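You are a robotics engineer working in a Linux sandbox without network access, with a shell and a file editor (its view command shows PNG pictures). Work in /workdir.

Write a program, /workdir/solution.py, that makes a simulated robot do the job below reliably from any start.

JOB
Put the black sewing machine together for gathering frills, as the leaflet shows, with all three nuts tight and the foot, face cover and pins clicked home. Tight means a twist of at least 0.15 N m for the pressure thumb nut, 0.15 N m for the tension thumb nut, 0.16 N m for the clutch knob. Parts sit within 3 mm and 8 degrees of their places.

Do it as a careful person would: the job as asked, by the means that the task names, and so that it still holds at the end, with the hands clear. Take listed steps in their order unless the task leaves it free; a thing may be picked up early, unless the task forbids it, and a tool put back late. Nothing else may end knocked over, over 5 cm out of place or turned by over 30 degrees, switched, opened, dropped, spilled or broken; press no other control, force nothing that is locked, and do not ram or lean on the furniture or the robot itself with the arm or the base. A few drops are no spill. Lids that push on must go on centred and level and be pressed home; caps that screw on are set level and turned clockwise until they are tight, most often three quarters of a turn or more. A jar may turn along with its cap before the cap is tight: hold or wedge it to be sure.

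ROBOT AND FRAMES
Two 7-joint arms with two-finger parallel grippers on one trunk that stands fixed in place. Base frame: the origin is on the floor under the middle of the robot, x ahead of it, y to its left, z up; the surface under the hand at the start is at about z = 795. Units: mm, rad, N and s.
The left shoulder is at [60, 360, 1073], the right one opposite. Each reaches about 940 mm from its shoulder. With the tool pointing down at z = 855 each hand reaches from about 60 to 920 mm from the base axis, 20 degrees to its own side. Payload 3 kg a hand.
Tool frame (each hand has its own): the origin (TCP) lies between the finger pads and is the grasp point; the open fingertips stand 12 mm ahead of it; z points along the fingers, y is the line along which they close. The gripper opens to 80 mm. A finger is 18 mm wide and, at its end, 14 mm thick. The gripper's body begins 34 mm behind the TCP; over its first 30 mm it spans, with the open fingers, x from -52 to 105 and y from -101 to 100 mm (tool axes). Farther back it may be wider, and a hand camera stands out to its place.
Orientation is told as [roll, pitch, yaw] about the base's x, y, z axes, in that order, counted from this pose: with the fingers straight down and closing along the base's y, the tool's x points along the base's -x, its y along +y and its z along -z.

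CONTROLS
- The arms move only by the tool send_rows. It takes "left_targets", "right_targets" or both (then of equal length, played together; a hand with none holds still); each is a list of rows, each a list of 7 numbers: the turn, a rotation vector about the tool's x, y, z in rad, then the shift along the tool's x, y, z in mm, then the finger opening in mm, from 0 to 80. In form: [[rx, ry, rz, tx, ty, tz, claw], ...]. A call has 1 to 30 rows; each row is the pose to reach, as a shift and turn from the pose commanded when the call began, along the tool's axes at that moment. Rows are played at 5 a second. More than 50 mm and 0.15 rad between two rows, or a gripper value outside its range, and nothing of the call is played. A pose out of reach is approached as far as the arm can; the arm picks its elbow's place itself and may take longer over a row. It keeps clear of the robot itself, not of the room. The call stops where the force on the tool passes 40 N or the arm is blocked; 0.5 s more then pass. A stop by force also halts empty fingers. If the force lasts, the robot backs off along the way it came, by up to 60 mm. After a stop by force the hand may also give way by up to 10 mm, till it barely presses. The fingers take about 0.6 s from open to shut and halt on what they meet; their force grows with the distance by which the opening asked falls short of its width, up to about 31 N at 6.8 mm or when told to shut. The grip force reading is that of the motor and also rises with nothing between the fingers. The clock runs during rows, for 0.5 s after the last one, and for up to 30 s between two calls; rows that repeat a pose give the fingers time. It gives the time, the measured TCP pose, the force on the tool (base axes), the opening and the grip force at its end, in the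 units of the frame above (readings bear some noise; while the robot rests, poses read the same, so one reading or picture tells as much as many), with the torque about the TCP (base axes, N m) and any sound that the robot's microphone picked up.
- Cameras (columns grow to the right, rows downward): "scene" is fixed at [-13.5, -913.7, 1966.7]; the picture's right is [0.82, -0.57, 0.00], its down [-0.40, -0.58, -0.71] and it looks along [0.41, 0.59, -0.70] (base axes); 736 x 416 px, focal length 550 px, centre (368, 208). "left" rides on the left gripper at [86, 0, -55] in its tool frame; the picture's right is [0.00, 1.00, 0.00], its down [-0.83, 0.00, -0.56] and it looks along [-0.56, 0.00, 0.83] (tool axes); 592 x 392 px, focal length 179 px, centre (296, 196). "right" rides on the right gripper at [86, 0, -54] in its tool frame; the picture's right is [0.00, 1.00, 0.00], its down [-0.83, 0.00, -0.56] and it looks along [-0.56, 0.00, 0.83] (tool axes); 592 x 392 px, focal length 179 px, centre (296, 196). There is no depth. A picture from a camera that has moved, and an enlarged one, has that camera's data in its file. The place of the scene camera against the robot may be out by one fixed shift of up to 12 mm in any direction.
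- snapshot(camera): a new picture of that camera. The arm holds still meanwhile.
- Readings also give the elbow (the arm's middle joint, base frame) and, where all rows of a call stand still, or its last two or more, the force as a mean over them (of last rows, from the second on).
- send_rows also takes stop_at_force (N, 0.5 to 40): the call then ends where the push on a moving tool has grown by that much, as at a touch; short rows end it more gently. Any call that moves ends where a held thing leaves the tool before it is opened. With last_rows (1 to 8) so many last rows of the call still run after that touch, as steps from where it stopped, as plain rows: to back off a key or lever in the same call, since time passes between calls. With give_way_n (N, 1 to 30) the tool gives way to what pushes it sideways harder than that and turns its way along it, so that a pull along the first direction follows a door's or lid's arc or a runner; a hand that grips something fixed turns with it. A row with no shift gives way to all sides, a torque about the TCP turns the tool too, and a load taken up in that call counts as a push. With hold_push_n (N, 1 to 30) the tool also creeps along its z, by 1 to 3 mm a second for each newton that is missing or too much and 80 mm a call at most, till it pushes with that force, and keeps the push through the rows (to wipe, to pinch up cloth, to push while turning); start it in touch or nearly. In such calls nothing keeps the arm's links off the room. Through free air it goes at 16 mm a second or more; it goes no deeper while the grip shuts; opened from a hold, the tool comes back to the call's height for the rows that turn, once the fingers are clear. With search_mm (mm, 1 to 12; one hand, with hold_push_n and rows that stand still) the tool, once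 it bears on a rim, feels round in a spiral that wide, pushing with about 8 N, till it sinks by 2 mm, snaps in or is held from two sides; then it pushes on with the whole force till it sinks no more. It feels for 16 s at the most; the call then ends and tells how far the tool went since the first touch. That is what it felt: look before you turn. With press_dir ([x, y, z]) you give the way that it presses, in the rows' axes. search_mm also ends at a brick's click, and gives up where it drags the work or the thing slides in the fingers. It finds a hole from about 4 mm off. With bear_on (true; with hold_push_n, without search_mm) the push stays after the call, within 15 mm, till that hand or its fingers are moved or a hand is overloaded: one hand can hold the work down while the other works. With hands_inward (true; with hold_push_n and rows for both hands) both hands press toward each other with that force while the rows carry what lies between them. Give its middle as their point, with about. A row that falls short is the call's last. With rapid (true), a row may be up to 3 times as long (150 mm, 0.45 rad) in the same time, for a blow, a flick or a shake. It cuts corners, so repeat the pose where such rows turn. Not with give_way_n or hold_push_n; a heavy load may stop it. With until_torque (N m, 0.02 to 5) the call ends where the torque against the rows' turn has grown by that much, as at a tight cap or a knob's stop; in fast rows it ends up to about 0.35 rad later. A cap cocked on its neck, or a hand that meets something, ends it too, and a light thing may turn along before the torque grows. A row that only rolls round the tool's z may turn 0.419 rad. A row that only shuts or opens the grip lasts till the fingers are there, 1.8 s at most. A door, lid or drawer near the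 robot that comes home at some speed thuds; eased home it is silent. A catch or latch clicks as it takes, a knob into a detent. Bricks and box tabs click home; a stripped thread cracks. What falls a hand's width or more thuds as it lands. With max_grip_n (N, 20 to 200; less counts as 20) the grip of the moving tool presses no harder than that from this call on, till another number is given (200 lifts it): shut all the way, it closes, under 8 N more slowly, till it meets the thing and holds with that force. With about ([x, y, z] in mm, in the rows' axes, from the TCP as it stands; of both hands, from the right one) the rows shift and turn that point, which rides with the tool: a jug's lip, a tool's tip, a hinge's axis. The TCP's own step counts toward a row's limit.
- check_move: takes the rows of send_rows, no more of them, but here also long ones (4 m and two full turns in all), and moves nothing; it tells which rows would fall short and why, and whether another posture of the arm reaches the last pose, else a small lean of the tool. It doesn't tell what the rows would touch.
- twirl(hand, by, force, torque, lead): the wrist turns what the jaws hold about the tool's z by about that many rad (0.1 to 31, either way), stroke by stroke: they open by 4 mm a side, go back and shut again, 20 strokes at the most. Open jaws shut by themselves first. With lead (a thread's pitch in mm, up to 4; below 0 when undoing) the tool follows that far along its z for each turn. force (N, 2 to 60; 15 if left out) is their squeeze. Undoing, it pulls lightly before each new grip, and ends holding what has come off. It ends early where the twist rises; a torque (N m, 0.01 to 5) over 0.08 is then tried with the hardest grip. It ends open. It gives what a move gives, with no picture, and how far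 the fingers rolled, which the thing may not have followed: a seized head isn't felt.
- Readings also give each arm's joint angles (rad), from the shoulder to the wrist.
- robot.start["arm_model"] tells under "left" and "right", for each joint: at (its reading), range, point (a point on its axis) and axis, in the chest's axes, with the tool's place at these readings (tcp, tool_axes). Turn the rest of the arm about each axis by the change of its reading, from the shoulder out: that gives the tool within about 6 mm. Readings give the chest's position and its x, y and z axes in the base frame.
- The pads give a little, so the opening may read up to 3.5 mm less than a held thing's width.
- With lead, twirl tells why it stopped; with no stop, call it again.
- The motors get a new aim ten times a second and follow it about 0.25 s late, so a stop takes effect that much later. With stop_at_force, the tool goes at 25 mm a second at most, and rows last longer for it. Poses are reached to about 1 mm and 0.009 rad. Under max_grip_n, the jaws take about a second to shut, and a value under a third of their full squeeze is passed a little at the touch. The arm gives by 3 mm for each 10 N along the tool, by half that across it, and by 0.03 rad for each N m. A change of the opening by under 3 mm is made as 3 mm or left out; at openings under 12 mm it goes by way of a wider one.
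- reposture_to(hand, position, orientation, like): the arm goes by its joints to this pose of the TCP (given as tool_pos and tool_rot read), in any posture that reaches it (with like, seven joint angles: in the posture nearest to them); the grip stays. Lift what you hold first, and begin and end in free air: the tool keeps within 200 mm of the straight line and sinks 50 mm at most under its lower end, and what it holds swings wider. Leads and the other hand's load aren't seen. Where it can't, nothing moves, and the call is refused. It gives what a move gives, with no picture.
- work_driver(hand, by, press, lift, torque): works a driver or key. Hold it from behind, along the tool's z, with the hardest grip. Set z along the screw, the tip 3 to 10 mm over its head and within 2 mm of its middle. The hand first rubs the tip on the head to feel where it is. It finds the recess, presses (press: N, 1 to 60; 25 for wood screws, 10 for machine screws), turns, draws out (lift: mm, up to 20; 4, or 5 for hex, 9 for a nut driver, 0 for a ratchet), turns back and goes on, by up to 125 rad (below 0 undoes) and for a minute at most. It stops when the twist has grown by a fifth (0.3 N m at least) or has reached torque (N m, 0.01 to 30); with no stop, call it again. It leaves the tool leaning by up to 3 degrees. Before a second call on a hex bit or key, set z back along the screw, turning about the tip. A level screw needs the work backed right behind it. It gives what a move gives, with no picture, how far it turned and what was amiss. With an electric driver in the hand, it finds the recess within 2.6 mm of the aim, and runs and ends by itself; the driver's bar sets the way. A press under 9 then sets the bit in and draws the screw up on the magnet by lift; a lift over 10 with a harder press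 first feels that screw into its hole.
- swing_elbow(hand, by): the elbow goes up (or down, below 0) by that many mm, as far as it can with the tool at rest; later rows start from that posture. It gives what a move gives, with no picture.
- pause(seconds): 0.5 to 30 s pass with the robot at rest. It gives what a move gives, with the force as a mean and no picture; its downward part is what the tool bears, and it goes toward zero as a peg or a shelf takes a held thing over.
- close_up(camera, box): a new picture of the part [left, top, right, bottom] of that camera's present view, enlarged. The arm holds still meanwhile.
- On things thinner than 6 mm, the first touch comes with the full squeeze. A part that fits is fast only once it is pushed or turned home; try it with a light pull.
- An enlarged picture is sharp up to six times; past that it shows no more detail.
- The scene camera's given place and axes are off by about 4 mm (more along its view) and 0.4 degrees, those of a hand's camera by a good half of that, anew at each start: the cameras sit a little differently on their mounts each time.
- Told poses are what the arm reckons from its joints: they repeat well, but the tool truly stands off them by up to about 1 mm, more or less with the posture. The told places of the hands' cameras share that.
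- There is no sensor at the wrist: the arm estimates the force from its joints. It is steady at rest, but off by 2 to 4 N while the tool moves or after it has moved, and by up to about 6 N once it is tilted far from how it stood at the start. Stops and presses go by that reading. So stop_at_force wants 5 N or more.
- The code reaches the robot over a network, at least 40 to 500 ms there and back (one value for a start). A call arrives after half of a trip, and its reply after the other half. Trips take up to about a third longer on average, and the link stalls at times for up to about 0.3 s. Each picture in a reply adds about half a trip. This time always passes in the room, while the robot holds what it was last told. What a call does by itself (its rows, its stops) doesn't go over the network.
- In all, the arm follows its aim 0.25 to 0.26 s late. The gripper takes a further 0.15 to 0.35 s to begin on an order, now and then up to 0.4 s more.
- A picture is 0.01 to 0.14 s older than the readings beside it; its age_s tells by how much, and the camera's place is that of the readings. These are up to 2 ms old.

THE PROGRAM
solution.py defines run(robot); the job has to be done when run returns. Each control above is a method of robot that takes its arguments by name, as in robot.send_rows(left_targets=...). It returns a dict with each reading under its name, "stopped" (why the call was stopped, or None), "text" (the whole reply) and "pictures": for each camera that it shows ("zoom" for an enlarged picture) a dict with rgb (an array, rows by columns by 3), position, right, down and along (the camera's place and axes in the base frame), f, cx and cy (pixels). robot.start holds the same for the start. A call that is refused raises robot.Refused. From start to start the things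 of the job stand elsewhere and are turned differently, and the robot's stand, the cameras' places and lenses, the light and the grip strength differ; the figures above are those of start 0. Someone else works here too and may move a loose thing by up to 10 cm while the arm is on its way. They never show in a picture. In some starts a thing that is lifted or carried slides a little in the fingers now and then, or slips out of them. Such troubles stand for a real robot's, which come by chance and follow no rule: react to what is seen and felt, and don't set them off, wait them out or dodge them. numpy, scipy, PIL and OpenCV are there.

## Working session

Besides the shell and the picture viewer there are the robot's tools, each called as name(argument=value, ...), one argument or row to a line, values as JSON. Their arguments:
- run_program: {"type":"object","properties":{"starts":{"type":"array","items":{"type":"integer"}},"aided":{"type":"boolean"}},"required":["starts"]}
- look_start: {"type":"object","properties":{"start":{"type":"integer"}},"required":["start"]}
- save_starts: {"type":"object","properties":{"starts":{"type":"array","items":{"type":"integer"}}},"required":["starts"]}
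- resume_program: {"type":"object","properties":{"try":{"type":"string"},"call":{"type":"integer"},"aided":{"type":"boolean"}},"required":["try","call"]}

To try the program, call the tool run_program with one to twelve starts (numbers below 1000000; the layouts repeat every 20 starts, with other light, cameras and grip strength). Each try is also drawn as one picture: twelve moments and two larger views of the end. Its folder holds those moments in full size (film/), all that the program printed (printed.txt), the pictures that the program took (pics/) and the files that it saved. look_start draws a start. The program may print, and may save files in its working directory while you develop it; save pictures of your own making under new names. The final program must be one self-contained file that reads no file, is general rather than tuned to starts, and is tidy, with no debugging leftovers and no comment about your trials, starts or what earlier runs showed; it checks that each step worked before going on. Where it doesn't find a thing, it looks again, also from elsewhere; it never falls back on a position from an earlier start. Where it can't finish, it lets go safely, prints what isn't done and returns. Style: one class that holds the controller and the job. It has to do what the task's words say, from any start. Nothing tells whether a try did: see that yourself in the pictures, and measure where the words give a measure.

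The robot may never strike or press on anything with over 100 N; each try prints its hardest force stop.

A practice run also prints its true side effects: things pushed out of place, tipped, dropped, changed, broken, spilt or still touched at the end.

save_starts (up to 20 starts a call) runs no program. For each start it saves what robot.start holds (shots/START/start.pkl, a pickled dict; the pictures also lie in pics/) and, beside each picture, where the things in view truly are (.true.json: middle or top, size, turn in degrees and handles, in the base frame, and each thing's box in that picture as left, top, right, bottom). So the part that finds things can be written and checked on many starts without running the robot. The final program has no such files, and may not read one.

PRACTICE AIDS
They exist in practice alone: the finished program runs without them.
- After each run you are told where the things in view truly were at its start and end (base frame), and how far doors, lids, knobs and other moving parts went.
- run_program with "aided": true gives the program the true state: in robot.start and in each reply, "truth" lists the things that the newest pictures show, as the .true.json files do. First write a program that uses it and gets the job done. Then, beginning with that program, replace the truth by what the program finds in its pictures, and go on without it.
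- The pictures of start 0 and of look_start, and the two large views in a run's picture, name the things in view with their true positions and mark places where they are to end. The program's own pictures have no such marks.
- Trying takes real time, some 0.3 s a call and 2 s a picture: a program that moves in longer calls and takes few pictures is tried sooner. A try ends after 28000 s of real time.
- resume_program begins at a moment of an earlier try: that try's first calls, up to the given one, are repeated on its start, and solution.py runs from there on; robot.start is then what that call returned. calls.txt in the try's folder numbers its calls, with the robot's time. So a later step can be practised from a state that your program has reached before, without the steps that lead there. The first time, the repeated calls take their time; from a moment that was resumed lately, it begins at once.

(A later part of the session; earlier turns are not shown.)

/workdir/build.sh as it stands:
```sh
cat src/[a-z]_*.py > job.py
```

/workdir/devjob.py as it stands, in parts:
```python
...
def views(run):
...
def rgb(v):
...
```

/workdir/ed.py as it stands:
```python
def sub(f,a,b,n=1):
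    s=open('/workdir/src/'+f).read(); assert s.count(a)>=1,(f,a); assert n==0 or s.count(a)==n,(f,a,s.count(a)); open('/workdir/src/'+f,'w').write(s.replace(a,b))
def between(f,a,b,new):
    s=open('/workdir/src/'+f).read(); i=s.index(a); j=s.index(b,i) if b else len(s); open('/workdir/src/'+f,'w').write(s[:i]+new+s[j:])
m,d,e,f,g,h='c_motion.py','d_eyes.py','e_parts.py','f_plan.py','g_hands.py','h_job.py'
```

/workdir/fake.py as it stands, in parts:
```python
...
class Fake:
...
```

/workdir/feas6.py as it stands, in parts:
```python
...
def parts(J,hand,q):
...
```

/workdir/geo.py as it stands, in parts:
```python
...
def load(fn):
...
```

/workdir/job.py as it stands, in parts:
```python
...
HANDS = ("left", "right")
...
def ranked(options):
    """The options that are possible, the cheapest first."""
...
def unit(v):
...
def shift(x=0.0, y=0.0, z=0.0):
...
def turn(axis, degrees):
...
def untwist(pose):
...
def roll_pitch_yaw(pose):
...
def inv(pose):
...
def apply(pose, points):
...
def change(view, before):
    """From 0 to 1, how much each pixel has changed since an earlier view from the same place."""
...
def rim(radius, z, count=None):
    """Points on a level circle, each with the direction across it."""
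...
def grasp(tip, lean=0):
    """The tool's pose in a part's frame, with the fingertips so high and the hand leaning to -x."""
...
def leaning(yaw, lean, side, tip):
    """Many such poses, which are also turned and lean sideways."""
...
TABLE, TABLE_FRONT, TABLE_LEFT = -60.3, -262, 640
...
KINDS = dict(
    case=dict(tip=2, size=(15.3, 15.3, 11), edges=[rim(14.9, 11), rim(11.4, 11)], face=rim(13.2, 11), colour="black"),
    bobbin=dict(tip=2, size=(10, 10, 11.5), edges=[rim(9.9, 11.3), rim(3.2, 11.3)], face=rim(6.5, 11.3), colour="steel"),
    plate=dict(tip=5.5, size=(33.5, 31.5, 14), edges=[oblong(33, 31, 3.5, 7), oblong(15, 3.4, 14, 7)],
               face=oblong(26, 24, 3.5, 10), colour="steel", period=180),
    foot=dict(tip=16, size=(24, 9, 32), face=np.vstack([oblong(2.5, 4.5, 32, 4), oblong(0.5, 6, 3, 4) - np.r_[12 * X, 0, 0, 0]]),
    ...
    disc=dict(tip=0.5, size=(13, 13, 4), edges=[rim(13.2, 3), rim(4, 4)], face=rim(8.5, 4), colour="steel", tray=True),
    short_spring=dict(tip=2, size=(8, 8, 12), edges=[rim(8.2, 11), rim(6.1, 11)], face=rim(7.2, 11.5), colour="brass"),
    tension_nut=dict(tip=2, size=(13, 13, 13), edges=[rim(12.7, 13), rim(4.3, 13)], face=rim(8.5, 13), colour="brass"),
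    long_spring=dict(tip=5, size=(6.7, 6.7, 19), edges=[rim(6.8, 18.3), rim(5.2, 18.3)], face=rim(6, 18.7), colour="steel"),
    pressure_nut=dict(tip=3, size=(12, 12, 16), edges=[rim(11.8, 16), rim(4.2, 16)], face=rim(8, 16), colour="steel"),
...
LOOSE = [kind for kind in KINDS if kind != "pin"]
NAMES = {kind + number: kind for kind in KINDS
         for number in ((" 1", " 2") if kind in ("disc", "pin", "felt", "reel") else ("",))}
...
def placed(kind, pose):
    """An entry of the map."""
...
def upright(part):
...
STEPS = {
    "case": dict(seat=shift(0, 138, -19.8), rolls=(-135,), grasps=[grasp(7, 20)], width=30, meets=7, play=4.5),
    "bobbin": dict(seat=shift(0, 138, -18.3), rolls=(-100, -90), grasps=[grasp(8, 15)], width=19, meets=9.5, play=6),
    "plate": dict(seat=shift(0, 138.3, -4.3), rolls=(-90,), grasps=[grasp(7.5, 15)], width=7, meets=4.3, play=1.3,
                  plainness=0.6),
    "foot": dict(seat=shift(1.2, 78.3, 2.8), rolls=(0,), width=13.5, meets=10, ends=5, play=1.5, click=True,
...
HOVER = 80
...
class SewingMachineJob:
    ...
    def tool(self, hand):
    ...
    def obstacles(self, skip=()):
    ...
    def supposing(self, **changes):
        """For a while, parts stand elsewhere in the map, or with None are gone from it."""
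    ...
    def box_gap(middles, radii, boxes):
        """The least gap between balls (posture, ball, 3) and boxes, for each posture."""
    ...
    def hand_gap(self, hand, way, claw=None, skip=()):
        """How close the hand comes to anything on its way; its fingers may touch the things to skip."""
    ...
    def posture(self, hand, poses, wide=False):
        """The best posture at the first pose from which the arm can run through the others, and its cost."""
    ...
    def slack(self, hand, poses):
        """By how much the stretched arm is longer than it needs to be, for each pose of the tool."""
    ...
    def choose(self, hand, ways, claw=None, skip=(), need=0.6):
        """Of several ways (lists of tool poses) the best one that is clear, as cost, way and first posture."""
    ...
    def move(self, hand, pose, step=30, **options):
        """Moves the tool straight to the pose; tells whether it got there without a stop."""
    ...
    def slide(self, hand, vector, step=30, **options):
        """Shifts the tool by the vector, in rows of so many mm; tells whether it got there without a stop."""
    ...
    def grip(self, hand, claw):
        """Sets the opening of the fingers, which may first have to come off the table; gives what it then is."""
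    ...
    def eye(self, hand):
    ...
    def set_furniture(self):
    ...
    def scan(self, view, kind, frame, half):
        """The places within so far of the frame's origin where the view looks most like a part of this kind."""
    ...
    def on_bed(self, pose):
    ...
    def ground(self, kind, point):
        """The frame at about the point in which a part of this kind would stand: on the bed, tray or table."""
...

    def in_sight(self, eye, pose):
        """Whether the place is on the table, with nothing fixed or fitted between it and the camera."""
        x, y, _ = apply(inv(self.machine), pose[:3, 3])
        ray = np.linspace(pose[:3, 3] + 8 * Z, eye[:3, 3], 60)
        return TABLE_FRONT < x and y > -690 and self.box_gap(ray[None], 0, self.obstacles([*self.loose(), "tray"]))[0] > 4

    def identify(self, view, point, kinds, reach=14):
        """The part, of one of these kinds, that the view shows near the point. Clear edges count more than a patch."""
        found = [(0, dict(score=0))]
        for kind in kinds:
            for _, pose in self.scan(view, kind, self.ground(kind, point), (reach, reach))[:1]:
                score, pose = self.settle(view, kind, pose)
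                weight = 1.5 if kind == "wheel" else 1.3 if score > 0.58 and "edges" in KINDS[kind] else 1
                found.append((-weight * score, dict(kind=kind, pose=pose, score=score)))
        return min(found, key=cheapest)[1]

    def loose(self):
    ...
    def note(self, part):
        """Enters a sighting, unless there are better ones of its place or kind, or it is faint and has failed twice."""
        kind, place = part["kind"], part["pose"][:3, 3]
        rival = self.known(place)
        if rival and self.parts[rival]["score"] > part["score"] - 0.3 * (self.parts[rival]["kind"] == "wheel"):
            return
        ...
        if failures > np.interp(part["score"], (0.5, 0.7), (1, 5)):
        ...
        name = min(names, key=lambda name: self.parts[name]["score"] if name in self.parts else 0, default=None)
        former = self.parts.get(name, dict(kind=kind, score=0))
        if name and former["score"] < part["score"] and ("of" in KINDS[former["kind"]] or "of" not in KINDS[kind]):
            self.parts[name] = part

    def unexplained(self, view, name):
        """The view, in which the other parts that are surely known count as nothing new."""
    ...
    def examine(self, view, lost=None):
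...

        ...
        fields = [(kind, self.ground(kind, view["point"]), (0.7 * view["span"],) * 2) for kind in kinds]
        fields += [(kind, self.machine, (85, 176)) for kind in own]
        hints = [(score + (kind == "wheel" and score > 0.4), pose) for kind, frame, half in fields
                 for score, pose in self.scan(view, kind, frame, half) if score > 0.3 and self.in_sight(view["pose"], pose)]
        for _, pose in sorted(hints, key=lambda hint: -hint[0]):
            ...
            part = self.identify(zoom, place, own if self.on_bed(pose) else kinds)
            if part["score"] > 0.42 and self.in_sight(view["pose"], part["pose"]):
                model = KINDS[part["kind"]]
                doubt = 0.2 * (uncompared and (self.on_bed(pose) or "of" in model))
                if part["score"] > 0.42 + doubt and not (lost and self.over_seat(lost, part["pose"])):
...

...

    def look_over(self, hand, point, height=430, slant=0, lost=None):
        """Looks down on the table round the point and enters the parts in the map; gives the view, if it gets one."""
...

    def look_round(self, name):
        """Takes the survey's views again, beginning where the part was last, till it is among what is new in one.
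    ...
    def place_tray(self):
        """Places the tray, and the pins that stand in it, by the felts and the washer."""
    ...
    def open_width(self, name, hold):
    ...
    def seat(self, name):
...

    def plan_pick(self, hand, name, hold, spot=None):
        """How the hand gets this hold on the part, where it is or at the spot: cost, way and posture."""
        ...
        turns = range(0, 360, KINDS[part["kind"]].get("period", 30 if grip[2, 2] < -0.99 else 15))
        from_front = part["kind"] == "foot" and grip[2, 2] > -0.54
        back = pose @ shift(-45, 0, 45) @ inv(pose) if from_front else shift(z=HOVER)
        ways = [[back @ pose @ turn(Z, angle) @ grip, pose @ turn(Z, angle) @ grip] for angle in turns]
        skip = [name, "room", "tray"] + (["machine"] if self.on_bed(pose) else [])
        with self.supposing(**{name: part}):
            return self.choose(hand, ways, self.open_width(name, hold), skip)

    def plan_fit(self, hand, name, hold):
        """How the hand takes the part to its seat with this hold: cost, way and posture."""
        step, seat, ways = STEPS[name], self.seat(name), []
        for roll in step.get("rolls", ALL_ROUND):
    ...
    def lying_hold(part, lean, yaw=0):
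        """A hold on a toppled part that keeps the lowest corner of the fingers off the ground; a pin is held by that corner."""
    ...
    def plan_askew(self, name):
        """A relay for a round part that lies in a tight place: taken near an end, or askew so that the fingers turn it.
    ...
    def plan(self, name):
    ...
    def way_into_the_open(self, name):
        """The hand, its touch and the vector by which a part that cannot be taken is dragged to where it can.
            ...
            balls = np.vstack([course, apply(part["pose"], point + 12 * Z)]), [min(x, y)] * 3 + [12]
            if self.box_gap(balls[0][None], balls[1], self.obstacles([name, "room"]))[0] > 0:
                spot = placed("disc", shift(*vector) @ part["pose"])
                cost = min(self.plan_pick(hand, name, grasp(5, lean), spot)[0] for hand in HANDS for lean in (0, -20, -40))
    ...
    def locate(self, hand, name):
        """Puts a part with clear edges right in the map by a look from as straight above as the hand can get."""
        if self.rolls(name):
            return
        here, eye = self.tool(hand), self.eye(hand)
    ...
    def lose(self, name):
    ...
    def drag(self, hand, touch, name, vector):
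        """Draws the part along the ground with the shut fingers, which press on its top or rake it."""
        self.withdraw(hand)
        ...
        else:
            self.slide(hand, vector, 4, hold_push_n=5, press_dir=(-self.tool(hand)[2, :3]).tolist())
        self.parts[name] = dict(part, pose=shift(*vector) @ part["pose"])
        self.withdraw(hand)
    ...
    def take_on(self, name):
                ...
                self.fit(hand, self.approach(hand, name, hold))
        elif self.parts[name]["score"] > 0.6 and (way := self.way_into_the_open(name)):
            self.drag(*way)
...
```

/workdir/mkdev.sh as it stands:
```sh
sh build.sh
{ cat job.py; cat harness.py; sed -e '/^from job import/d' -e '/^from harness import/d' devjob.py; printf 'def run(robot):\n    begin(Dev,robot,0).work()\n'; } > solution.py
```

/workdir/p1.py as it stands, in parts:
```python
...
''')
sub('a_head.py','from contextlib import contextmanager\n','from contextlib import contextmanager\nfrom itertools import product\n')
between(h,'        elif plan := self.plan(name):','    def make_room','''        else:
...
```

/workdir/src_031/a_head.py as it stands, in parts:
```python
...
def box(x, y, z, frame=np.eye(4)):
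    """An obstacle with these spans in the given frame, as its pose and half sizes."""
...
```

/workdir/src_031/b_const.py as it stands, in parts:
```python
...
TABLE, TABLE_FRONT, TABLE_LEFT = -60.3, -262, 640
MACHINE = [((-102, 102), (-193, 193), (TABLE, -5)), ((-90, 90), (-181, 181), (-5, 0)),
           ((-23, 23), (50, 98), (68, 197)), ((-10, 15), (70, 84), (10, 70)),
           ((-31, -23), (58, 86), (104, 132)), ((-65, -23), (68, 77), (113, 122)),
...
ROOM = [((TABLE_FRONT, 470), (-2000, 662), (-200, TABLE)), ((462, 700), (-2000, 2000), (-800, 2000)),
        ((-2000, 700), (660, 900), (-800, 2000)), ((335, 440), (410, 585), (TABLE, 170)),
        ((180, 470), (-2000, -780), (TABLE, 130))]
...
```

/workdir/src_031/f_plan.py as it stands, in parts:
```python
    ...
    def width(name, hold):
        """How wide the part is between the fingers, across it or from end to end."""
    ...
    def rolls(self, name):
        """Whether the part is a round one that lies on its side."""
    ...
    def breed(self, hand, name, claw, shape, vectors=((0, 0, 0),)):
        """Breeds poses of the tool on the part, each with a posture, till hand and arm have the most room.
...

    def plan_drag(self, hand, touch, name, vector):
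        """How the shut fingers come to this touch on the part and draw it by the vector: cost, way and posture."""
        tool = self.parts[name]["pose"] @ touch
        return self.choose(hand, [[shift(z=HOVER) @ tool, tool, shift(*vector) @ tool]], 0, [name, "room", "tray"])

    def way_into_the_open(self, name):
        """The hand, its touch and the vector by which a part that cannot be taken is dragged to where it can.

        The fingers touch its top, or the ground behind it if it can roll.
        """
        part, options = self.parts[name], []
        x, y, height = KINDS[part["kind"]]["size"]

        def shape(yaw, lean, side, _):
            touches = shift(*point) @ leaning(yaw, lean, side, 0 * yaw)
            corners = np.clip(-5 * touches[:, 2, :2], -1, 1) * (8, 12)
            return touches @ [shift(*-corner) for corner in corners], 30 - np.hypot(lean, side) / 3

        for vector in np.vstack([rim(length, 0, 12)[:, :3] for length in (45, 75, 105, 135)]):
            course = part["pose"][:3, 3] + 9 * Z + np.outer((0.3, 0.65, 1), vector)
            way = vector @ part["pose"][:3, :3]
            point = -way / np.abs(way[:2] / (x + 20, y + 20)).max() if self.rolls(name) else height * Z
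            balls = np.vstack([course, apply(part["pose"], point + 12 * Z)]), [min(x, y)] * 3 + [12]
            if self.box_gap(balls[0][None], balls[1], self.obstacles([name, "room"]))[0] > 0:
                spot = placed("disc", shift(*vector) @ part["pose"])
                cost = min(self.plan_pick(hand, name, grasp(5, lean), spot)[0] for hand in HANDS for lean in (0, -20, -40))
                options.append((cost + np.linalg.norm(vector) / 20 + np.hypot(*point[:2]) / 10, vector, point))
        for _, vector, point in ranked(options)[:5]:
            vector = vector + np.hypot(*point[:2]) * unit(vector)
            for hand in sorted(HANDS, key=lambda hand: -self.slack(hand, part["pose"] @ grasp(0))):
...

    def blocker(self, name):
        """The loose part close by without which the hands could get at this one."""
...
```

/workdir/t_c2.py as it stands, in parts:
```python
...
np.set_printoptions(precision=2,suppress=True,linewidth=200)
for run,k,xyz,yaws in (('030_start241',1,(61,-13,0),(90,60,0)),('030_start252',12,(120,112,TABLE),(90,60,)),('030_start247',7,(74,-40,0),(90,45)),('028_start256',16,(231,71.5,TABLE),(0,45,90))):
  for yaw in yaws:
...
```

```bash
cd /workdir; cat > t_c3.py <<'EOF'
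from fake import *
from devjob import views,rgb
import time,sys
np.set_printoptions(precision=2,suppress=True,linewidth=200)
run='031_start230'; F=Fake(10); J=F.J; J.__dict__.update(pickle.load(open(f'runs/{run}/map.pkl','rb'))); J.place_tray()
v=rgb([v for v in views(run) if v['n']==260][0]); p=J.identify(v,v['point'],['lying pin'],35); P=inv(J.machine)@p['pose']; print(P[:3,3],np.degrees(roll_pitch_yaw(P)[2]),p['score'])
name='pin 2'; J.parts[name]=p
for along in (-22,0,22):
  for skew in (-54,-36,-18,0,18,36,54):
    spot=dict(p,pose=p['pose']@shift(along)@turn(Z,skew),spare=50*np.sin(np.radians(skew))**2); out=[]
    for lean in (-50,-35,-20,0,20,35,50):
        hold=J.lying_hold(p,lean); grip=upright(p)@hold
        with J.supposing(**{name:spot}):
            g=[J.hand_gap('left',[shift(z=80)@spot['pose']@turn(Z,a)@grip,spot['pose']@turn(Z,a)@grip],20,[name,'room','tray','machine']) for a in (0,180)]
            g0=[J.hand_gap('left',[spot['pose']@turn(Z,a)@grip],20,[name,'room','tray','machine']) for a in (0,180)]
        out.append('%4.0f/%3.0f'%(max(g),max(g0)))
    print(along,skew,*out)
EOF
python3 t_c3.py
```

```text
[ 53.75 -11.34   0.  ] 54.491457578286266 0.8769441
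-22 -54  -16/-16  -41/-14  -30/ -5  -38/-38  -28/ -2   -8/ 13   12/ 24
-22 -36  -19/-19  -41/-14  -36/-11  -39/-38  -29/-11  -10/  4    3/ 18
-22 -18  -22/-21  -41/-18  -41/-25  -48/-38  -36/-27  -24/-18  -16/ -6
-22 0  -34/-21  -41/-28  -46/-39  -45/-38  -46/-19  -39/-39  -34/-23
-22 18  -36/-34  -46/-38  -45/-40  -49/-38  -44/-25  -46/-19  -36/-29
-22 36  -40/-29  -49/-39  -46/-38  -49/-38  -46/-38  -49/-39  -40/-29
-22 54  -48/-48  -49/-37  -44/-24  -49/-38  -46/-40  -52/-37  -56/-56
0 -54   -3/ -3  -34/-14  -41/ -5  -33/-25  -15/ 11    5/ 25   24/ 24
0 -36   -7/ -7  -36/-14  -41/ -5  -33/-25  -16/  0    3/ 16   22/ 24
0 -18   -9/ -9  -34/-14  -41/-20  -35/-30  -25/-20  -13/ -8   -3/  5
0 0  -31/-20  -32/-27  -41/-28  -49/-25  -40/-36  -32/-27  -31/-20
0 18  -37/-21  -38/-38  -46/-35  -46/-25  -46/-19  -35/-30  -37/-25
0 36  -35/-31  -43/-31  -43/-25  -43/-25  -43/-26  -43/-25  -35/-25
0 54  -49/-49  -44/-30  -46/-19  -47/-25  -46/-40  -47/-33  -47/-45
22 -54   10/ 10  -21/-14  -41/ -1  -21/-12   -2/ 19   18/ 33   24/ 24
22 -36    6/  6  -23/-14  -41/ -1  -21/-12   -3/ 13   16/ 28   24/ 24
22 -18    3/  3  -22/-14  -40/-11  -28/-25  -12/-11   -1/  2    9/ 15
22 0  -18/ -9  -25/-19  -34/-31  -36/-27  -34/-31  -25/-19  -18/ -9
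22 18  -41/-21  -39/-37  -39/-29  -45/-23  -39/-29  -39/-37  -41/-25
22 36  -38/-19  -42/-16  -46/-19  -48/-23  -46/-19  -35/-25  -38/-25
22 54  -37/-33  -47/-12  -46/-19  -45/-23  -46/-30  -47/-27  -37/-32
```

```bash
cd /workdir; cat > lg3.py <<'EOF'
import pickle,sys
f=open('runs/'+sys.argv[1]+'/log.pkl','rb')
while True:
    try: n,name,kw,r=pickle.load(f)
    except EOFError: break
    if str(n) in sys.argv[2:]: print(n,name,{k:(v[-1] if 'targets' in k else v) for k,v in kw.items()},{k:v for k,v in r.items() if k.startswith('left') and 'joint' not in k or not k.startswith(('left','right','chest'))})
EOF
python3 lg3.py 031_start256 110 111 112 | cut -c1-1200; python3 lg2.py 031_start256 176 182 | cut -c1-200;  python3 lg2.py 031_start256 193 198 | cut -c1-200; grep -n "112\b" runs/031_start256/calls.txt | head -3
```

```text
110 send_rows {'left_targets': [-2.534141428025658e-17, -6.188669758343445e-19, 6.161283085217865e-17, -3.83583083975509, -0.0013461985992080372, 3.207241798887935, 51.92542485937369], 'stop_at_force': 6} {'stopped': None, 'text': "time: 228.6\nleft_tool_pos: [877.2, 122.7, 755.9]\nleft_tool_rot: [-0.002, 0.872, 2.098]\nleft_ft_force: [-1.5, 0.1, 3.8]\nleft_moment: [0.31, 0.2, 0.29]\nleft_opening: 52.4\nleft_gripper_force: 0.0\nleft_joint angles: [-0.028, 1.4, 0.508, 0.911, 0.59, 0.466, 1.564]\nleft_elbow: [385.1, 328.9, 1056.0]\nright_tool_pos: [307.9, -360.1, 1313.2]\nright_tool_rot: [-0.002, -0.042, 0.0]\nright_ft_force: [-0.2, 1.0, -0.2]\nright_moment: [0.02, -0.11, -0.06]\nright_opening: 79.9\nright_gripper_force: 0.0\nright_joint angles: [0.002, -0.901, 0.0, 2.201, -0.002, 1.799, 0.002]\nright_elbow: [-136.0, -360.1, 1333.9]\nleft joints allow a turn about the tool's z of: [5.76, -0.524]\nchest position: [-0.2, -0.0, 1073.0]\nchest axes: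 [[1.0, 0.0, 0.0002], [0.0, 1.0, 0.0], [-0.0002, 0.0, 1.0]]", 'time': 228.6, 'left_tool_pos': [877.2, 122.7, 755.9], 'left_tool_rot': [-0.002, 0.872, 2.098], 'left_ft_force': [-1.5, 0.1, 3.8], 'left_moment': [0.31, 0.2, 0.29], 'left_opening': 
111 send_rows {'left_targets': [-8.729673770322275e-17, 2.713670863979457e-17, -7.546016268949745e-18, 0.6904460304307349, 0.00024041767062499275, -0.5773077353214262, 51.92542485937369]} {'stopped': None, 'text': "time: 229.6\nleft_tool_pos: [877.2, 122.7, 755.9]\nleft_tool_rot: [-0.002, 0.872, 2.098]\nleft_ft_force: [-0.3, -0.2, 2.4]\nleft_moment: [0.3, 0.19, 0.31]\nleft_opening: 52.4\nleft_gripper_force: 0.0\nleft_joint angles: [-0.028, 1.398, 0.508, 0.913, 0.59, 0.466, 1.564]\nleft_elbow: [385.1, 328.9, 1056.0]\nright_tool_pos: [308.1, -360.1, 1313.2]\nright_tool_rot: [-0.002, -0.042, 0.0]\nright_ft_force: [0.0, 1.0, -0.3]\nright_moment: [0.02, -0.08, -0.07]\nright_opening: 79.9\nright_gripper_force: 0.1\nright_joint angles: [0.002, -0.901, 0.0, 2.201, -0.002, 1.799, 0.002]\nright_elbow: [-136.0, -360.1, 1333.9]\nleft joints allow a turn about the tool's z of: [5.76, -0.524]\nchest position: [-0.1, -0.0, 1073.0]\nchest axes: [[1.0, 0.0, 0.0001], [0.0, 1.0, 0.0], [-0.0001, 0.0, 1.0]]", 'time': 229.6, 'left_tool_pos': [877.2, 122.7, 755.9], 'left_tool_rot': [-0.002, 0.872, 2.098], 'left_ft_force': [-0.3, -0.2, 2.4], 'left_moment': [0.3, 0.19, 0.31], 'left_opening': 52.4, 'left_gr
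112 send_rows {'left_targets': [0.0, 0.0, 0.0, 0.0, 0.0, 0.0, 0.0]} {'stopped': None, 'text': "time: 231.4\nleft_tool_pos: [878.8, 122.9, 761.5]\nleft_tool_rot: [-0.005, 0.878, 2.096]\nleft_ft_force: [2.6, -0.4, 11.0]\nleft_mean force: [1.6, -0.44, 7.41]\nleft_moment: [0.08, 0.2, 0.05]\nleft_opening: 0.0\nleft_gripper_force: 22.8\nleft_joint angles: [-0.03, 1.391, 0.51, 0.916, 0.592, 0.463, 1.564]\nleft_elbow: [385.1, 330.0, 1059.1]\nright_tool_pos: [307.8, -360.1, 1313.2]\nright_tool_rot: [-0.002, -0.044, 0.0]\nright_ft_force: [0.1, 0.9, -0.2]\nright_mean force: [-0.07, 0.98, -0.24]\nright_moment: [0.03, -0.07, -0.09]\nright_opening: 79.9\nright_gripper_force: 0.0\nright_joint angles: [0.002, -0.901, 0.0, 2.201, -0.002, 1.799, 0.002]\nright_elbow: [-136.0, -360.1, 1333.9]\nleft joints allow a turn about the tool's z of: [5.76, -0.524]\nchest position: [-0.3, -0.0, 1073.0]\nchest axes: [[1.0, 0.0, 0.0003], [0.0, 1.0, 0.0], [-0.0003, 0.0, 1.0]]", 'time': 231.4, 'left_tool_pos': [878.8, 122.9, 761.5], 'left_tool_rot': [-0.005, 0.878, 2.096], 'left_ft_force': [2.6, -0.4, 11.0], 'left_mean force': [1.6, -0.44, 7.41], 'left_moment': [0.08, 0.2, 0.05], 'left_opening': 0.0, 'left_gripper_
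176 412.6 send_ l 2 [222.2, 55.2, -6.7] F [-0.1, 0.4, 1.0] o 36.0 0.0  
177 415.2 send_ l 9 [222.3, 55.0, -41.0] F [-0.5, -0.9, -0.3] o 36.0 0.1   stop_a=10
178 416.3 send_ l 1 [222.4, 55.0, -40.2] F [-0.2, -0.9, -0.8] o 36.0 0.1  
179 418.7 send_ l 8 [222.3, 55.1, -44.0] F [0.3, 0.7, 2.4] o 36.0 0.6   stop_a=6
180 419.7 send_ l 1 [222.2, 55.1, -44.0] F [0.7, 0.4, 1.2] o 36.0 0.0  
181 421.3 send_ l 2 [224.0, 56.1, -38.6] F [-1.0, 1.6, 8.8] o 0.0 24.5  
182 423.7 send_ l 2 [224.1, 56.3, -38.5] F [0.9, 0.1, -1.2] o 36.0 0.0  
193 460.6 send_ l 9 [222.1, 54.6, -40.2] F [0.7, -0.4, 2.0] o 23.9 0.1   stop_a=10
194 461.6 send_ l 1 [221.9, 54.8, -40.0] F [3.4, 0.9, 1.3] o 23.9 0.1  
195 463.1 send_ l 8 [221.9, 54.2, -40.4] F [1.0, -0.5, -0.9] o 23.9 0.1 stopped in row 3 (left hand): changed by as much as was aske  stop_a=6
196 464.1 send_ l 1 [222.1, 54.2, -39.4] F [-0.2, 1.0, -1.0] o 23.9 0.0  
197 465.9 send_ l 2 [221.9, 54.3, -38.3] F [0.6, -1.1, 3.1] o 0.0 23.7  
198 467.6 send_ l 2 [222.0, 54.4, -39.3] F [0.3, -0.6, -0.8] o 23.9 0.0  
112:112 231.4 s send_rows
463:463 1112.2 s close_up
```

```bash
cd /workdir; cat > p8.py <<'EOF'
from ed import *
between(e,'    def in_sight','    def identify','''    def in_sight(self, eye, kind, pose):
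        """Whether the place is on the table, with nothing fixed or fitted on the camera's line of sight to it."""
        x, y, _ = apply(inv(self.machine), pose[:3, 3])
        way = apply(pose, (KINDS[kind]["size"][2] if kind == "pin" else 8) * Z) - eye[:3, 3]
        ray = np.linspace(eye[:3, 3], eye[:3, 3] + way * (pose[2, 3] + 8 - eye[2, 3]) / way[2], 60)
        return TABLE_FRONT < x and y > -690 and self.box_gap(ray[None], 0, self.obstacles([*self.loose(), "tray"]))[0] > 4

''')
sub(e,'if score > 0.3 and self.in_sight(view["pose"], pose)]','if score > 0.3 and self.in_sight(view["pose"], kind, pose)]')
sub(e,'self.in_sight(view["pose"], part["pose"])','self.in_sight(view["pose"], part["kind"], part["pose"])')
sub(e,'''doubt = 0.2 * (uncompared and (self.on_bed(pose) or "of" in model))''','''doubt = 0.2 * (uncompared and (self.on_bed(pose) or "of" in model)) + 0.15 * (part["kind"] == "pin")''')
between(f,'        from_front = part["kind"]','    def plan_fit','''        from_front = part["kind"] == "foot" and grip[2, 2] > -0.54
        back = pose @ shift(-45, 0, 45) @ inv(pose) if from_front else shift(z=HOVER)
        tools, claw = [pose @ turn(Z, angle) @ grip for angle in turns], self.open_width(name, hold)
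        with self.supposing(**{name: part}):
            best = self.choose(hand, [[back @ tool, tool] for tool in tools], claw, self.touchable(name))
            if best[1] is None and self.on_bed(pose) and part["kind"] != "foot":
                return self.choose(hand, [[tool @ shift(z=-HOVER), tool] for tool in tools], claw, self.touchable(name))
        return best

''')
sub(f,'''    def plan_pick(self''','''    def touchable(self, name):
        """What the fingers may touch when they take the part: itself and what it rests on."""
        pose = self.parts[name]["pose"]
        return [name, "room"] + ["tray"] * (pose[2, 3] > self.machine[2, 3] + TABLE + 5).item() + ["bed"] * self.on_bed(pose)

    def plan_pick(self''')
EOF
grep -n '"machine"' src/*.py
```

```text
src/d_eyes.py:129:        self.fixed["machine"] = [box(*spans, self.machine) for spans in MACHINE]
src/f_plan.py:29:        skip = [name, "room", "tray"] + (["machine"] if self.on_bed(pose) else [])
src/f_plan.py:44:            return self.choose(hand, ways, step["width"] + 6, ["machine", *self.done], need=0)
src/g_hands.py:53:        return self.box_gap(ray[None], 0, self.fixed["machine"])[0] < 3
```

```bash
cd /workdir; sed -i 's/\["tray"\] \* (pose\[2, 3\] > self.machine\[2, 3\] + TABLE + 5).item() + \["bed"\] \* self.on_bed(pose)/["tray"] * bool(pose[2, 3] > self.machine[2, 3] + TABLE + 5) + ["machine"] * bool(self.on_bed(pose))/' p8.py; cat >> p8.py <<'EOF'
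sub(f,'self.obstacles([name, "room", "tray"])),','self.obstacles(self.touchable(name))),')
between(f,'        tool = self.parts[name]["pose"] @ touch\n','    def way_into','''        tool = self.parts[name]["pose"] @ touch
        ways = [[over, tool, shift(*vector) @ tool] for over in (shift(z=HOVER) @ tool, tool @ shift(z=-HOVER))]
        return self.choose(hand, ways[:1 + self.on_bed(tool @ shift(z=12))], 0, self.touchable(name))

''')
between(f,'        end = max(0, KINDS','        for *giver, spot','''        end, pin = max(4, KINDS[part["kind"]]["size"][0] - 12), part["kind"] == "lying pin"
        skews, leans = (0, -15, 15, -36, 36, -54, 54, -70, 70), (0, -20, 20, -35, 35, -50, 50)
        for along, skew, lean in product((0, -end, end), skews, leans):
            if abs(skew) <= (15 if abs(lean) > 20 else 70 if pin and not along else 36):
                spot = dict(part, pose=part["pose"] @ shift(along) @ turn(Z, skew), spare=50 * np.sin(np.radians(skew)) ** 2)
                hold, cost = self.lying_hold(part, lean), abs(lean) / 12 + abs(skew) / 20 + abs(along) / 20
                options += [(cost + self.plan_pick(hand, name, hold, spot)[0], hand, hold, spot) for hand in HANDS]
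''')
sub(g,'''                        self.lose(name)
                        raise RuntimeError("it is not where it seemed to lie")''','''                        self.refuted += [self.parts[name]] * 2
                        self.lose(name)
                        raise RuntimeError("it is not where it seemed to lie")''')
sub(g,'''        if not self.slide(hand, -(3 + 2 * low) * unit(back), 0.7, stop_at_force=6) or low:
            self.slide(hand, 0.9 * unit(back))
''','''        deepest = shift(*-2 * low * unit(back)) @ goal
        free = self.slide(hand, -(3 + 2 * low) * unit(back), 0.7, stop_at_force=6)
        if not free and (self.tool(hand) - goal)[:3, 3] @ unit(back) > 2:
            free = self.move(hand, deepest, 0.7, stop_at_force=6)
        if low or not free:
            self.slide(hand, 0.9 * unit(back))
''')
EOF
python3 p8.py; sh build.sh; cat > t_c4.py <<'EOF'
from fake import *
from devjob import views,rgb
np.set_printoptions(precision=2,suppress=True,linewidth=200)
for run,k,n0,n1 in (('031_start252',12,95,110),('031_start247',7,100,130),('031_start230',10,104,112)):
  F=Fake(k); J=F.J; J.__dict__.update(pickle.load(open(f'runs/{run}/map.pkl','rb'))); J.place_tray(); J.parts.pop('pin 1')
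  V=views(run)
  for v in V:
    if n0<=v['n']<=n1 and v['tags'][0]=='look_round':
      b=rgb([w for w in V if w['tags'][0]=='look_over' and np.allclose(w['point'],v['point'])][0]); v=rgb(v); v['change']=change(v,b); v=J.unexplained(v,'pin 1')
      for fr,half in ((J.machine,(85,176)),(J.ground('pin',v['point']),(300,300))):
        for s,p in J.scan(v,'pin',fr,half):
            if s>0.25: print(run,v['n'],round(float(s),2),apply(inv(J.machine),p[:3,3]),J.in_sight(v['pose'],'pin',p))
    if n0<=v['n']<=n1 and v['tags'][0]=='examine':
      r=J.identify(rgb(v),v['point'],['pin']); r['score'] and print('   zoom',v['n'],round(float(r['score']),2),apply(inv(J.machine),r['pose'][:3,3]),J.in_sight(v['pose'],'pin',r['pose']))
EOF
python3 t_c4.py
```

```text
031_start252 97 0.89 [ 78.76  33.87 -60.3 ] False
031_start252 97 0.27 [ -1.86 234.91 -60.3 ] True
031_start252 97 0.27 [204.29 196.13 -60.3 ] False
031_start252 97 0.26 [159.38 -22.26 -60.3 ] True
031_start252 97 0.26 [-77.38 222.67 -60.3 ] True
031_start252 97 0.25 [157.34 167.56 -60.3 ] True
031_start252 99 0.28 [-148.16  -98.67  -60.3 ] True
031_start252 99 0.27 [-49.24 234.81 -60.3 ] True
031_start252 99 0.27 [-124.7   222.58  -60.3 ] True
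   zoom 100 0.44 [-158.59  220.09  -60.3 ] True
   zoom 101 0.3 [-206.56  215.53  -60.3 ] True
031_start252 104 0.28 [ -22.79 -224.48  -60.3 ] True
031_start252 104 0.27 [ 375.03 -385.65  -60.3 ] False
031_start252 104 0.27 [  -1.37 -265.28  -60.3 ] True
031_start252 104 0.27 [ 237.32 -378.51  -60.3 ] False
031_start252 104 0.27 [ -74.81 -177.56  -60.3 ] False
031_start252 106 0.32 [-40.48  60.72   0.  ] True
031_start252 106 0.28 [  -5.06 -125.48    0.  ] False
031_start252 106 0.43 [  -9.12 -119.1   -60.3 ] False
031_start252 106 0.42 [-20.37 104.82 -60.3 ] False
031_start252 106 0.28 [-354.72 -237.71  -60.3 ] False
031_start252 106 0.27 [-421.18 -248.95  -60.3 ] False
031_start252 106 0.26 [ -44.91 -222.37  -60.3 ] True
   zoom 107 0.62 [-83.74 102.29   0.  ] True
   zoom 108 0.35 [-41.23  56.92   0.  ] True
031_start247 103 0.31 [-47.04  67.2    0.  ] False
031_start247 103 0.26 [-35.52  68.16   0.  ] False
031_start247 103 0.47 [-15.53 235.89 -60.3 ] True
031_start247 103 0.29 [-28.79  63.47 -60.3 ] False
031_start247 103 0.27 [-143.06   60.41  -60.3 ] True
031_start247 103 0.27 [-173.67 -150.78  -60.3 ] True
   zoom 104 0.38 [-19.4  231.79 -50.3 ] True
   zoom 105 0.34 [-138.02  270.08  -60.3 ] True
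   zoom 106 0.3 [-200.16  236.75  -60.3 ] True
   zoom 107 0.83 [-47.91  68.2    0.  ] False
031_start247 124 0.38 [-15.51 234.9  -60.3 ] True
031_start247 124 0.31 [ 13.06 252.24 -60.3 ] True
031_start247 124 0.31 [-12.45  66.53 -60.3 ] False
031_start247 124 0.3 [  4.9   77.76 -60.3 ] False
031_start247 124 0.27 [-143.06   59.39  -60.3 ] True
031_start247 124 0.27 [-173.67 -150.81  -60.3 ] True
   zoom 125 0.48 [-19.46 231.6  -50.3 ] True
   zoom 126 0.33 [-137.74  269.78  -60.3 ] True
031_start247 128 0.5 [ 73.25 263.08 -60.3 ] False
031_start247 128 0.43 [ 26.14 235.43 -60.3 ] True
031_start247 128 0.41 [ 56.86 252.84 -60.3 ] True
031_start247 128 0.26 [ 88.61 260.01 -60.3 ] False
031_start247 128 0.26 [ -2.54  73.61 -60.3 ] False
   zoom 129 0.38 [ 32.36 231.43 -50.3 ] True
   zoom 130 0.45 [-105.14  220.14  -60.3 ] True
031_start230 106 0.57 [67.01 73.1   0.  ] True
031_start230 106 0.31 [21.32 46.7   0.  ] False
031_start230 106 0.51 [ 41.45  68.49 -60.3 ] False
031_start230 106 0.36 [-12.85  37.75 -60.3 ] False
031_start230 106 0.28 [ 96.77 263.14 -60.3 ] False
031_start230 106 0.27 [-71.25 283.63 -60.3 ] True
031_start230 106 0.26 [221.76  15.21 -60.3 ] True
031_start230 106 0.26 [166.44 122.78 -60.3 ] True
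   zoom 107 0.74 [66.7 72.6  0. ] True
   zoom 108 0.4 [22.06 47.1   0.  ] False
```

```bash
cd /workdir; cat > p9.py <<'EOF'
from ed import *
sub(e,'(kind, self.machine, (85, 176))','(kind, self.machine, (98, 189))')
sub(e,'("of" in KINDS[former["kind"]] or "of" not in KINDS[kind])','(kind in LOOSE or former["kind"] not in LOOSE)')
sub(e,'former = self.parts.get(name, dict(kind=kind, score=0))','former = self.parts.get(name, dict(kind=None, score=0))')
sub('a_head.py','''MACHINE = [((-102, 102), (-193, 193), (TABLE, -5)), ((-90, 90), (-181, 181), (-5, 0)),
           ((-23, 23)''','''BED = [((-102, 102), (-193, 193), (TABLE, -5)), ((-90, 90), (-181, 181), (-5, 0))]
MACHINE = [((-23, 23)''') if 'MACHINE = [((-102' in open('src/a_head.py').read() else sub('b_const.py','''MACHINE = [((-102, 102), (-193, 193), (TABLE, -5)), ((-90, 90), (-181, 181), (-5, 0)),
           ((-23, 23)''','''BED = [((-102, 102), (-193, 193), (TABLE, -5)), ((-90, 90), (-181, 181), (-5, 0))]
MACHINE = [((-23, 23)''')
sub(d,'''        self.fixed["machine"] = [box(*spans, self.machine) for spans in MACHINE]
        self.fixed["room"] = [box(*spans, self.machine) for spans in ROOM]
''','''        for name, boxes in (("bed", BED), ("machine", MACHINE), ("room", ROOM)):
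            self.fixed[name] = [box(*spans, self.machine) for spans in boxes]
''')
sub(f,'["machine"] * bool(self.on_bed(pose))','["bed"] * bool(self.on_bed(pose))')
sub(f,'["machine", *self.done], need=0','["bed", "machine", *self.done], need=0')
sub(g,'self.box_gap(ray[None], 0, self.fixed["machine"])[0] < 3','self.box_gap(ray[None], 0, self.fixed["bed"] + self.fixed["machine"])[0] < 3')
EOF
python3 p9.py; sh build.sh; sed -i 's/J.place_tray()$/J.place_tray(); J.set_furniture()/' t_c2.py; python3 - <<'EOF'
s=open('/workdir/t_c2.py').read()
i=s.index("for run,k,xyz,yaws in"); j=s.index("\n",i)
s=s[:i]+"for run,k,xyz,yaws in (('031_start230',10,(53.7,-11.3,0),(54.5,)),('031_start230',10,(13,52,0),(20,)),('031_start247',7,(21,0,0),(0,45,90)),('031_start256',16,(238,48,TABLE),(45,135)),('031_start231',11,(19,255,TABLE),(40,))):"+s[j:]
open('/workdir/t_c2.py','w').write(s)
EOF
timeout 560 python3 t_c2.py
```

```text
031_start230 54.5 askew left lean 50.0 width 5.2 skew -15.0 along 22.0 [225.  -60.  -60.3] 3.8338651937711674 15
031_start230 20 None 26
  drag None 26
031_start247 0 askew right lean 50.0 width 5.2 skew -0.0 along 22.0 [-175.   -35.   -60.3] 1.7034809595497222 12
031_start247 45 None 4
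  drag None 4
031_start247 90 None 4
  drag None 4
031_start256 45 None 2
  drag None 102
031_start256 135 askew left lean 50.0 width 5.2 skew -15.0 along 22.0 [-175.   -60.   -60.3] 10.2206350650071 5
031_start231 40 plain left lean 42.0 width 5.2 skew 0.0 along 0.0 [-150.  -310.   -60.3] 3.5040479289831246 1
```

```bash
cd /workdir; cat > p10.py <<'EOF'
from ed import *
sub(f,'self.obstacles([name, "room"]))[0] > 0:\n                spot = placed("disc"','self.obstacles(self.touchable(name)))[0] > 0:\n                spot = placed("disc"')
EOF
python3 p10.py; sh build.sh; cat > t_c5.py <<'EOF'
from fake import *
from devjob import views,rgb
import time
np.set_printoptions(precision=2,suppress=True,linewidth=200)
for run,k,n0 in (('031_start247',7,262),('031_start230',10,215),('031_start256',16,100)):
    F=Fake(k); J=F.J; J.__dict__.update(pickle.load(open(f'runs/{run}/map.pkl','rb'))); J.place_tray(); J.set_furniture()
    for n in list(STEPS)[:14]: J.parts[n]=placed(NAMES[n],J.seat(n)); J.done.append(n)
    v=rgb([v for v in views(run) if v['n']>=n0 and v['tags'][0]=='inspect'][0]); p=J.identify(v,v['point'],['lying pin'],35); P=inv(J.machine)@p['pose']; print(run,v['n'],P[:3,3],np.degrees(roll_pitch_yaw(P)[2]),p['score'])
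    name='pin 1'; J.parts[name]=p; t=time.time(); r=J.plan(name) or J.plan_askew(name); print('  plan',bool(r),round(time.time()-t))
    J.parts[name]=p; r=J.way_into_the_open(name); print("  drag",r and (r[0],r[3].round(),apply(inv(J.machine)@p["pose"]@r[1],12*Z),(p["pose"]@r[1])[:3,:3].T),round(time.time()-t),flush=True)
EOF
timeout 560 python3 t_c5.py; cat harness.py
```

```text
031_start247 271 [21.01  0.35  0.  ] 122.26268020320029 0.8306961
  plan False 3
  drag None 121
031_start230 260 [ 53.75 -11.34   0.  ] 54.491457578286266 0.8769441
  plan True 15
  drag ('left', array([ 59., -34.,   0.]), array([26.96,  0.96,  4.53]), array([[ 0.82,  0.12, -0.56],
       [ 0.13, -0.99, -0.03],
       [-0.56, -0.05, -0.83]])) 91
031_start256 103 [238.31  48.12 -60.3 ] 174.15242929714375 0.7804678
  plan False 4
  drag None 91
"""Practice harness: logs calls, keeps checkpoints."""
import pickle, json, os, time, numpy as np
np.set_printoptions(precision=2,suppress=True,linewidth=190)
class Proxy:
    def __init__(s,robot,n=0,verbose=True):
        s._r=robot; s.n=n; s.start=robot.start; s.Refused=robot.Refused; s.job=None; s.verbose=verbose; s.truth=None
    def __getattr__(s,name):
        f=getattr(s._r,name)
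        def g(**kw):
            try: r=f(**kw)
            except s.Refused as e:
                print('   REFUSED',name,str(e)[:30],kw.get('hand'),np.round(kw.get('like',0),2),np.round(s.job.joints(kw.get('hand','left')),2),file=open('trace.txt','a')); raise
            s.n+=1; s.truth=r.get('truth')
            if 'left_tool_pos' in r: pickle.dump((s.n,name,kw,{k:v for k,v in r.items() if k not in('pictures','truth','arm_model')}),open('log.pkl','ab'))
            if s.verbose and 'left_tool_pos' in r and name not in('snapshot','close_up') and (s.verbose>1 or r['stopped'] or 'heard' in r or 'out of reach' in r['text'] or name!='reposture_to' and (len(kw)>1 or 'mean force' in r['text'])):
                hs=[kw['hand']] if 'hand' in kw else [h for h in('left','right') if h+'_targets' in kw]
                for h in hs:
                    p=np.array(r[h+'_tool_pos'])
                    if s.job is not None and s.job.machine is not None: p=np.linalg.inv(s.job.machine)[:3]@np.r_[p,1]
                    o={k:(np.round(v,2).tolist() if k!='hand' else v) for k,v in kw.items() if k not in('left_targets','right_targets','hand','position','orientation','like')}
                    dq=f" dq={np.abs(np.array(kw['like'])-r[h+'_joint angles']).max():.2f}" if 'like' in kw else ''
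                    print(f"  #{s.n} {r['time']} {name[:6]} {h[0]} p={p.round(1).tolist()} F={r[h+'_ft_force']} M={np.linalg.norm(r[h+'_moment']):.2f} o={r[h+'_opening']}/{r[h+'_gripper_force']}{dq}",'STOP' if r['stopped'] else '',*o.values(), ('q='+str(np.round(r[h+'_joint angles'],2).tolist())) if s.verbose>1 else '')
                for l in r['text'].split('\n'):
                    if l and 'changed by as much' not in l and not l.startswith(('time','left_','right_','chest','left joints','right joints','stops so far','hardest press')): print('      >>',l.replace('the commanded pose now lies on the row\'s line, as far along as the tool got','').replace('the force on the tool changed by as much as was asked','force'))
            return r
        return g
def checkpoint(J,tag):
    d={k:v for k,v in J.__dict__.items() if k not in('robot',)}
    d['now']={k:v for k,v in d['now'].items() if k!='pictures'}
    pickle.dump((J.robot.n,d),open(f'state_{tag}.pkl','wb')); print(f'== CHECKPOINT {tag} call {J.robot.n}')
def begin(cls,robot,verbose=True):
    if robot.start.get('time',1)<0.01:
        P=Proxy(robot,0,verbose); J=cls(P); J.resumed_=None
    else:
        import glob
        best=None
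        for f in sorted(glob.glob('/workdir/runs/*/state_*.pkl'))[::-1]:
            try: n_,d_=pickle.load(open(f,'rb'))
            except Exception: continue
            dt=robot.start['time']-d_['now']['time']
            dq=max(np.abs(np.array(robot.start[h+'_joint angles'])-d_['now'][h+'_joint angles']).max() for h in('left','right'))
            e=dq*100+abs(dt)
            if best is None or e<best[0]-1e-9: best=(e,f,n_,d_)
            if e<0.1: break
        _,fn,n,d=best; print('resumed',fn,best[0])
        J=cls.__new__(cls); J.__dict__.update(d); P=J.robot=Proxy(robot,n,verbose); J.resumed_=fn.split('state_')[1][:-4]
        if 'left_tool_pos' in robot.start: J.now=robot.start
    P.job=J
    return J
```

```bash
cd /workdir; cat > p11.py <<'EOF'
from ed import *
between(f,'    def plan_drag','    def blocker','''    def plan_drag(self, hand, touch, name, vector):
        """How the shut fingers come to this touch on the part and draw it by the vector: cost, way and posture."""
        tool = self.parts[name]["pose"] @ touch
        return self.choose(hand, [[shift(z=HOVER) @ tool, tool, shift(*vector) @ tool]], 0, self.touchable(name))

    def way_into_the_open(self, name):
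        """The hand, its touch on the top and the vector by which a part that cannot be taken is dragged to where it can."""
        part, options = self.parts[name], []
        x, y, height = KINDS[part["kind"]]["size"]

        def shape(yaw, lean, side, _):
            touches = leaning(yaw, lean, side, 0 * yaw + height)
            corners = np.clip(-5 * touches[:, 2, :2], -1, 1) * (8, 12)
            return touches @ [shift(*-corner) for corner in corners], 30 - np.hypot(lean, side) / 3

        for vector in np.vstack([rim(length, 0, 12)[:, :3] for length in (45, 75, 105, 135)]):
            course = part["pose"][:3, 3] + 9 * Z + np.outer((0.3, 0.65, 1), vector)
            if self.box_gap(course[None], min(x, y), self.obstacles(self.touchable(name)))[0] > 0:
                spot = placed("disc", shift(*vector) @ part["pose"])
                cost = min(self.plan_pick(hand, name, grasp(5, lean), spot)[0] for hand in HANDS for lean in (0, -20, -40))
                options.append((cost + np.linalg.norm(vector) / 20, vector))
        for _, vector in ranked(options)[:5]:
            for hand in sorted(HANDS, key=lambda hand: -self.slack(hand, part["pose"] @ grasp(0))):
                for touch in self.breed(hand, name, 0, shape, (vector, 0 * vector)):
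                    if self.plan_drag(hand, touch, name, vector)[0] < np.inf:
                        return hand, touch, name, vector
        return None

''')
between(g,'        if self.rolls(name):\n            self.slide(hand, 1.5 * Z)','        self.parts[name] = dict(part, pose=shift(*vector)','''        self.slide(hand, vector, 4, hold_push_n=5, press_dir=(-self.tool(hand)[2, :3]).tolist())
''')
sub(g,'"""Draws the part along the ground with the shut fingers, which press on its top or rake it."""','"""Draws the part along the ground with the shut fingers, which press on its top."""')
sub(h,'elif self.parts[name]["score"] > 0.6 and (way','elif self.parts[name]["score"] > 0.6 and not self.rolls(name) and (way')
EOF
python3 p11.py; sh build.sh; diff <(sed -n '/def way_into_the_open/,/def blocker/p' src_028/f_plan.py) <(sed -n '/def way_into_the_open/,/def blocker/p' src/f_plan.py); cat > t_c6.py <<'EOF'
from fake import *
from devjob import views,rgb
import time
np.set_printoptions(precision=2,suppress=True,linewidth=200)
for run,k,name,kind,xyz,yaws in (('031_start256',16,'tension_nut','lying tension_nut',(-110,59,TABLE),(0,20,90)),('031_start231',11,'short_spring','lying short_spring',(-42,-76,0),(0,45,90,135)),('031_start231',11,'reel 1','lying reel',(-118,0,TABLE),(90,)),('031_start231',11,'long_spring','lying long_spring',(109,0,TABLE),(90,)),('031_start231',11,'long_spring','lying long_spring',(-109,0,TABLE),(90,))):
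  for yaw in yaws:
    F=Fake(k); J=F.J; J.__dict__.update(pickle.load(open(f'runs/{run}/map.pkl','rb'))); J.place_tray(); J.set_furniture()
    for n in list(STEPS)[:list(STEPS).index(name)]: J.parts[n]=placed(NAMES[n],J.seat(n)); J.done.append(n)
    J.parts[name]=p0=placed(kind,J.machine@shift(*xyz)@turn(Z,yaw))
    t=time.time(); r=J.plan(name); how='plain'
    if not r: r=J.plan_askew(name); how='askew'
    if r:
        d=untwist(inv(p0['pose'])@J.parts[name]['pose']); G=upright(p0)@r[1]
        print(kind,xyz,yaw,how,r[0],'lean',np.degrees(np.arccos(-G[2,2])).round(),'width',J.width(name,r[1]),'skew',np.degrees(d[2]).round(),'along',d[3].round(),r[2] and r[2]['kind'],round(time.time()-t),flush=True)
    else: print(kind,xyz,yaw,r,round(time.time()-t),flush=True)
EOF
timeout 500 python3 t_c6.py
```

```text
2c2
<         """The hand, its touch and the vector by which a part that cannot be taken is dragged to where it can."""
---
>         """The hand, its touch on the top and the vector by which a part that cannot be taken is dragged to where it can."""
7c7
<             touches = leaning(yaw, lean, side, height + 0 * yaw)
---
>             touches = leaning(yaw, lean, side, 0 * yaw + height)
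11c11
<         for vector in np.vstack([rim(length, 0, 12)[:, :3] for length in (45, 75, 105)]):
---
>         for vector in np.vstack([rim(length, 0, 12)[:, :3] for length in (45, 75, 105, 135)]):
13,16c13,15
<             if self.box_gap(course[None], min(x, y), self.obstacles([name, "room"]))[0] > 0:
<                 spot = dict(part, pose=shift(*vector) @ part["pose"])
<                 cost = min(self.plan_pick(hand, name, inv(upright(part)) @ grasp(5, lean), spot)[0]
<                            for hand in HANDS for lean in (0, -20, 20))
---
>             if self.box_gap(course[None], min(x, y), self.obstacles(self.touchable(name)))[0] > 0:
>                 spot = placed("disc", shift(*vector) @ part["pose"])
>                 cost = min(self.plan_pick(hand, name, grasp(5, lean), spot)[0] for hand in HANDS for lean in (0, -20, -40))
18c17
<         for _, vector in ranked(options)[:4]:
---
>         for _, vector in ranked(options)[:5]:
lying tension_nut (-110, 59, -60.3) 0 plain right lean 52.0 width 25.7 skew -0.0 along 0.0 tension_nut 2
lying tension_nut (-110, 59, -60.3) 20 askew right lean 20.0 width 25.7 skew -15.0 along -4.0 lying tension_nut 2
lying tension_nut (-110, 59, -60.3) 90 plain right lean 42.0 width 13 skew 0.0 along 0.0 lying tension_nut 2
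lying short_spring (-42, -76, 0) 0 askew right lean 50.0 width 15.5 skew -15.0 along -4.0 lying short_spring 6
lying short_spring (-42, -76, 0) 45 None 4
lying short_spring (-42, -76, 0) 90 None 4
lying short_spring (-42, -76, 0) 135 askew right lean 35.0 width 15.5 skew 15.0 along 4.0 lying short_spring 5
lying reel (-118, 0, -60.3) 90 plain right lean 42.0 width 42 skew 0.0 along 0.0 lying reel 2
lying long_spring (109, 0, -60.3) 90 plain left lean 30.0 width 19 skew 0.0 along 0.0 lying long_spring 1
lying long_spring (-109, 0, -60.3) 90 plain right lean 30.0 width 19 skew 0.0 along 0.0 lying long_spring 1
```

```bash
cd /workdir; python3 - <<'EOF'
from ed import *
sub(h,'> 0.6 and not self.rolls(name) and (way','> 0.6 and (way')
EOF
sh mkdev.sh; python3 -c "import solution"; rm -rf src_032; cp -r src src_032
```

```text
(no output)
```

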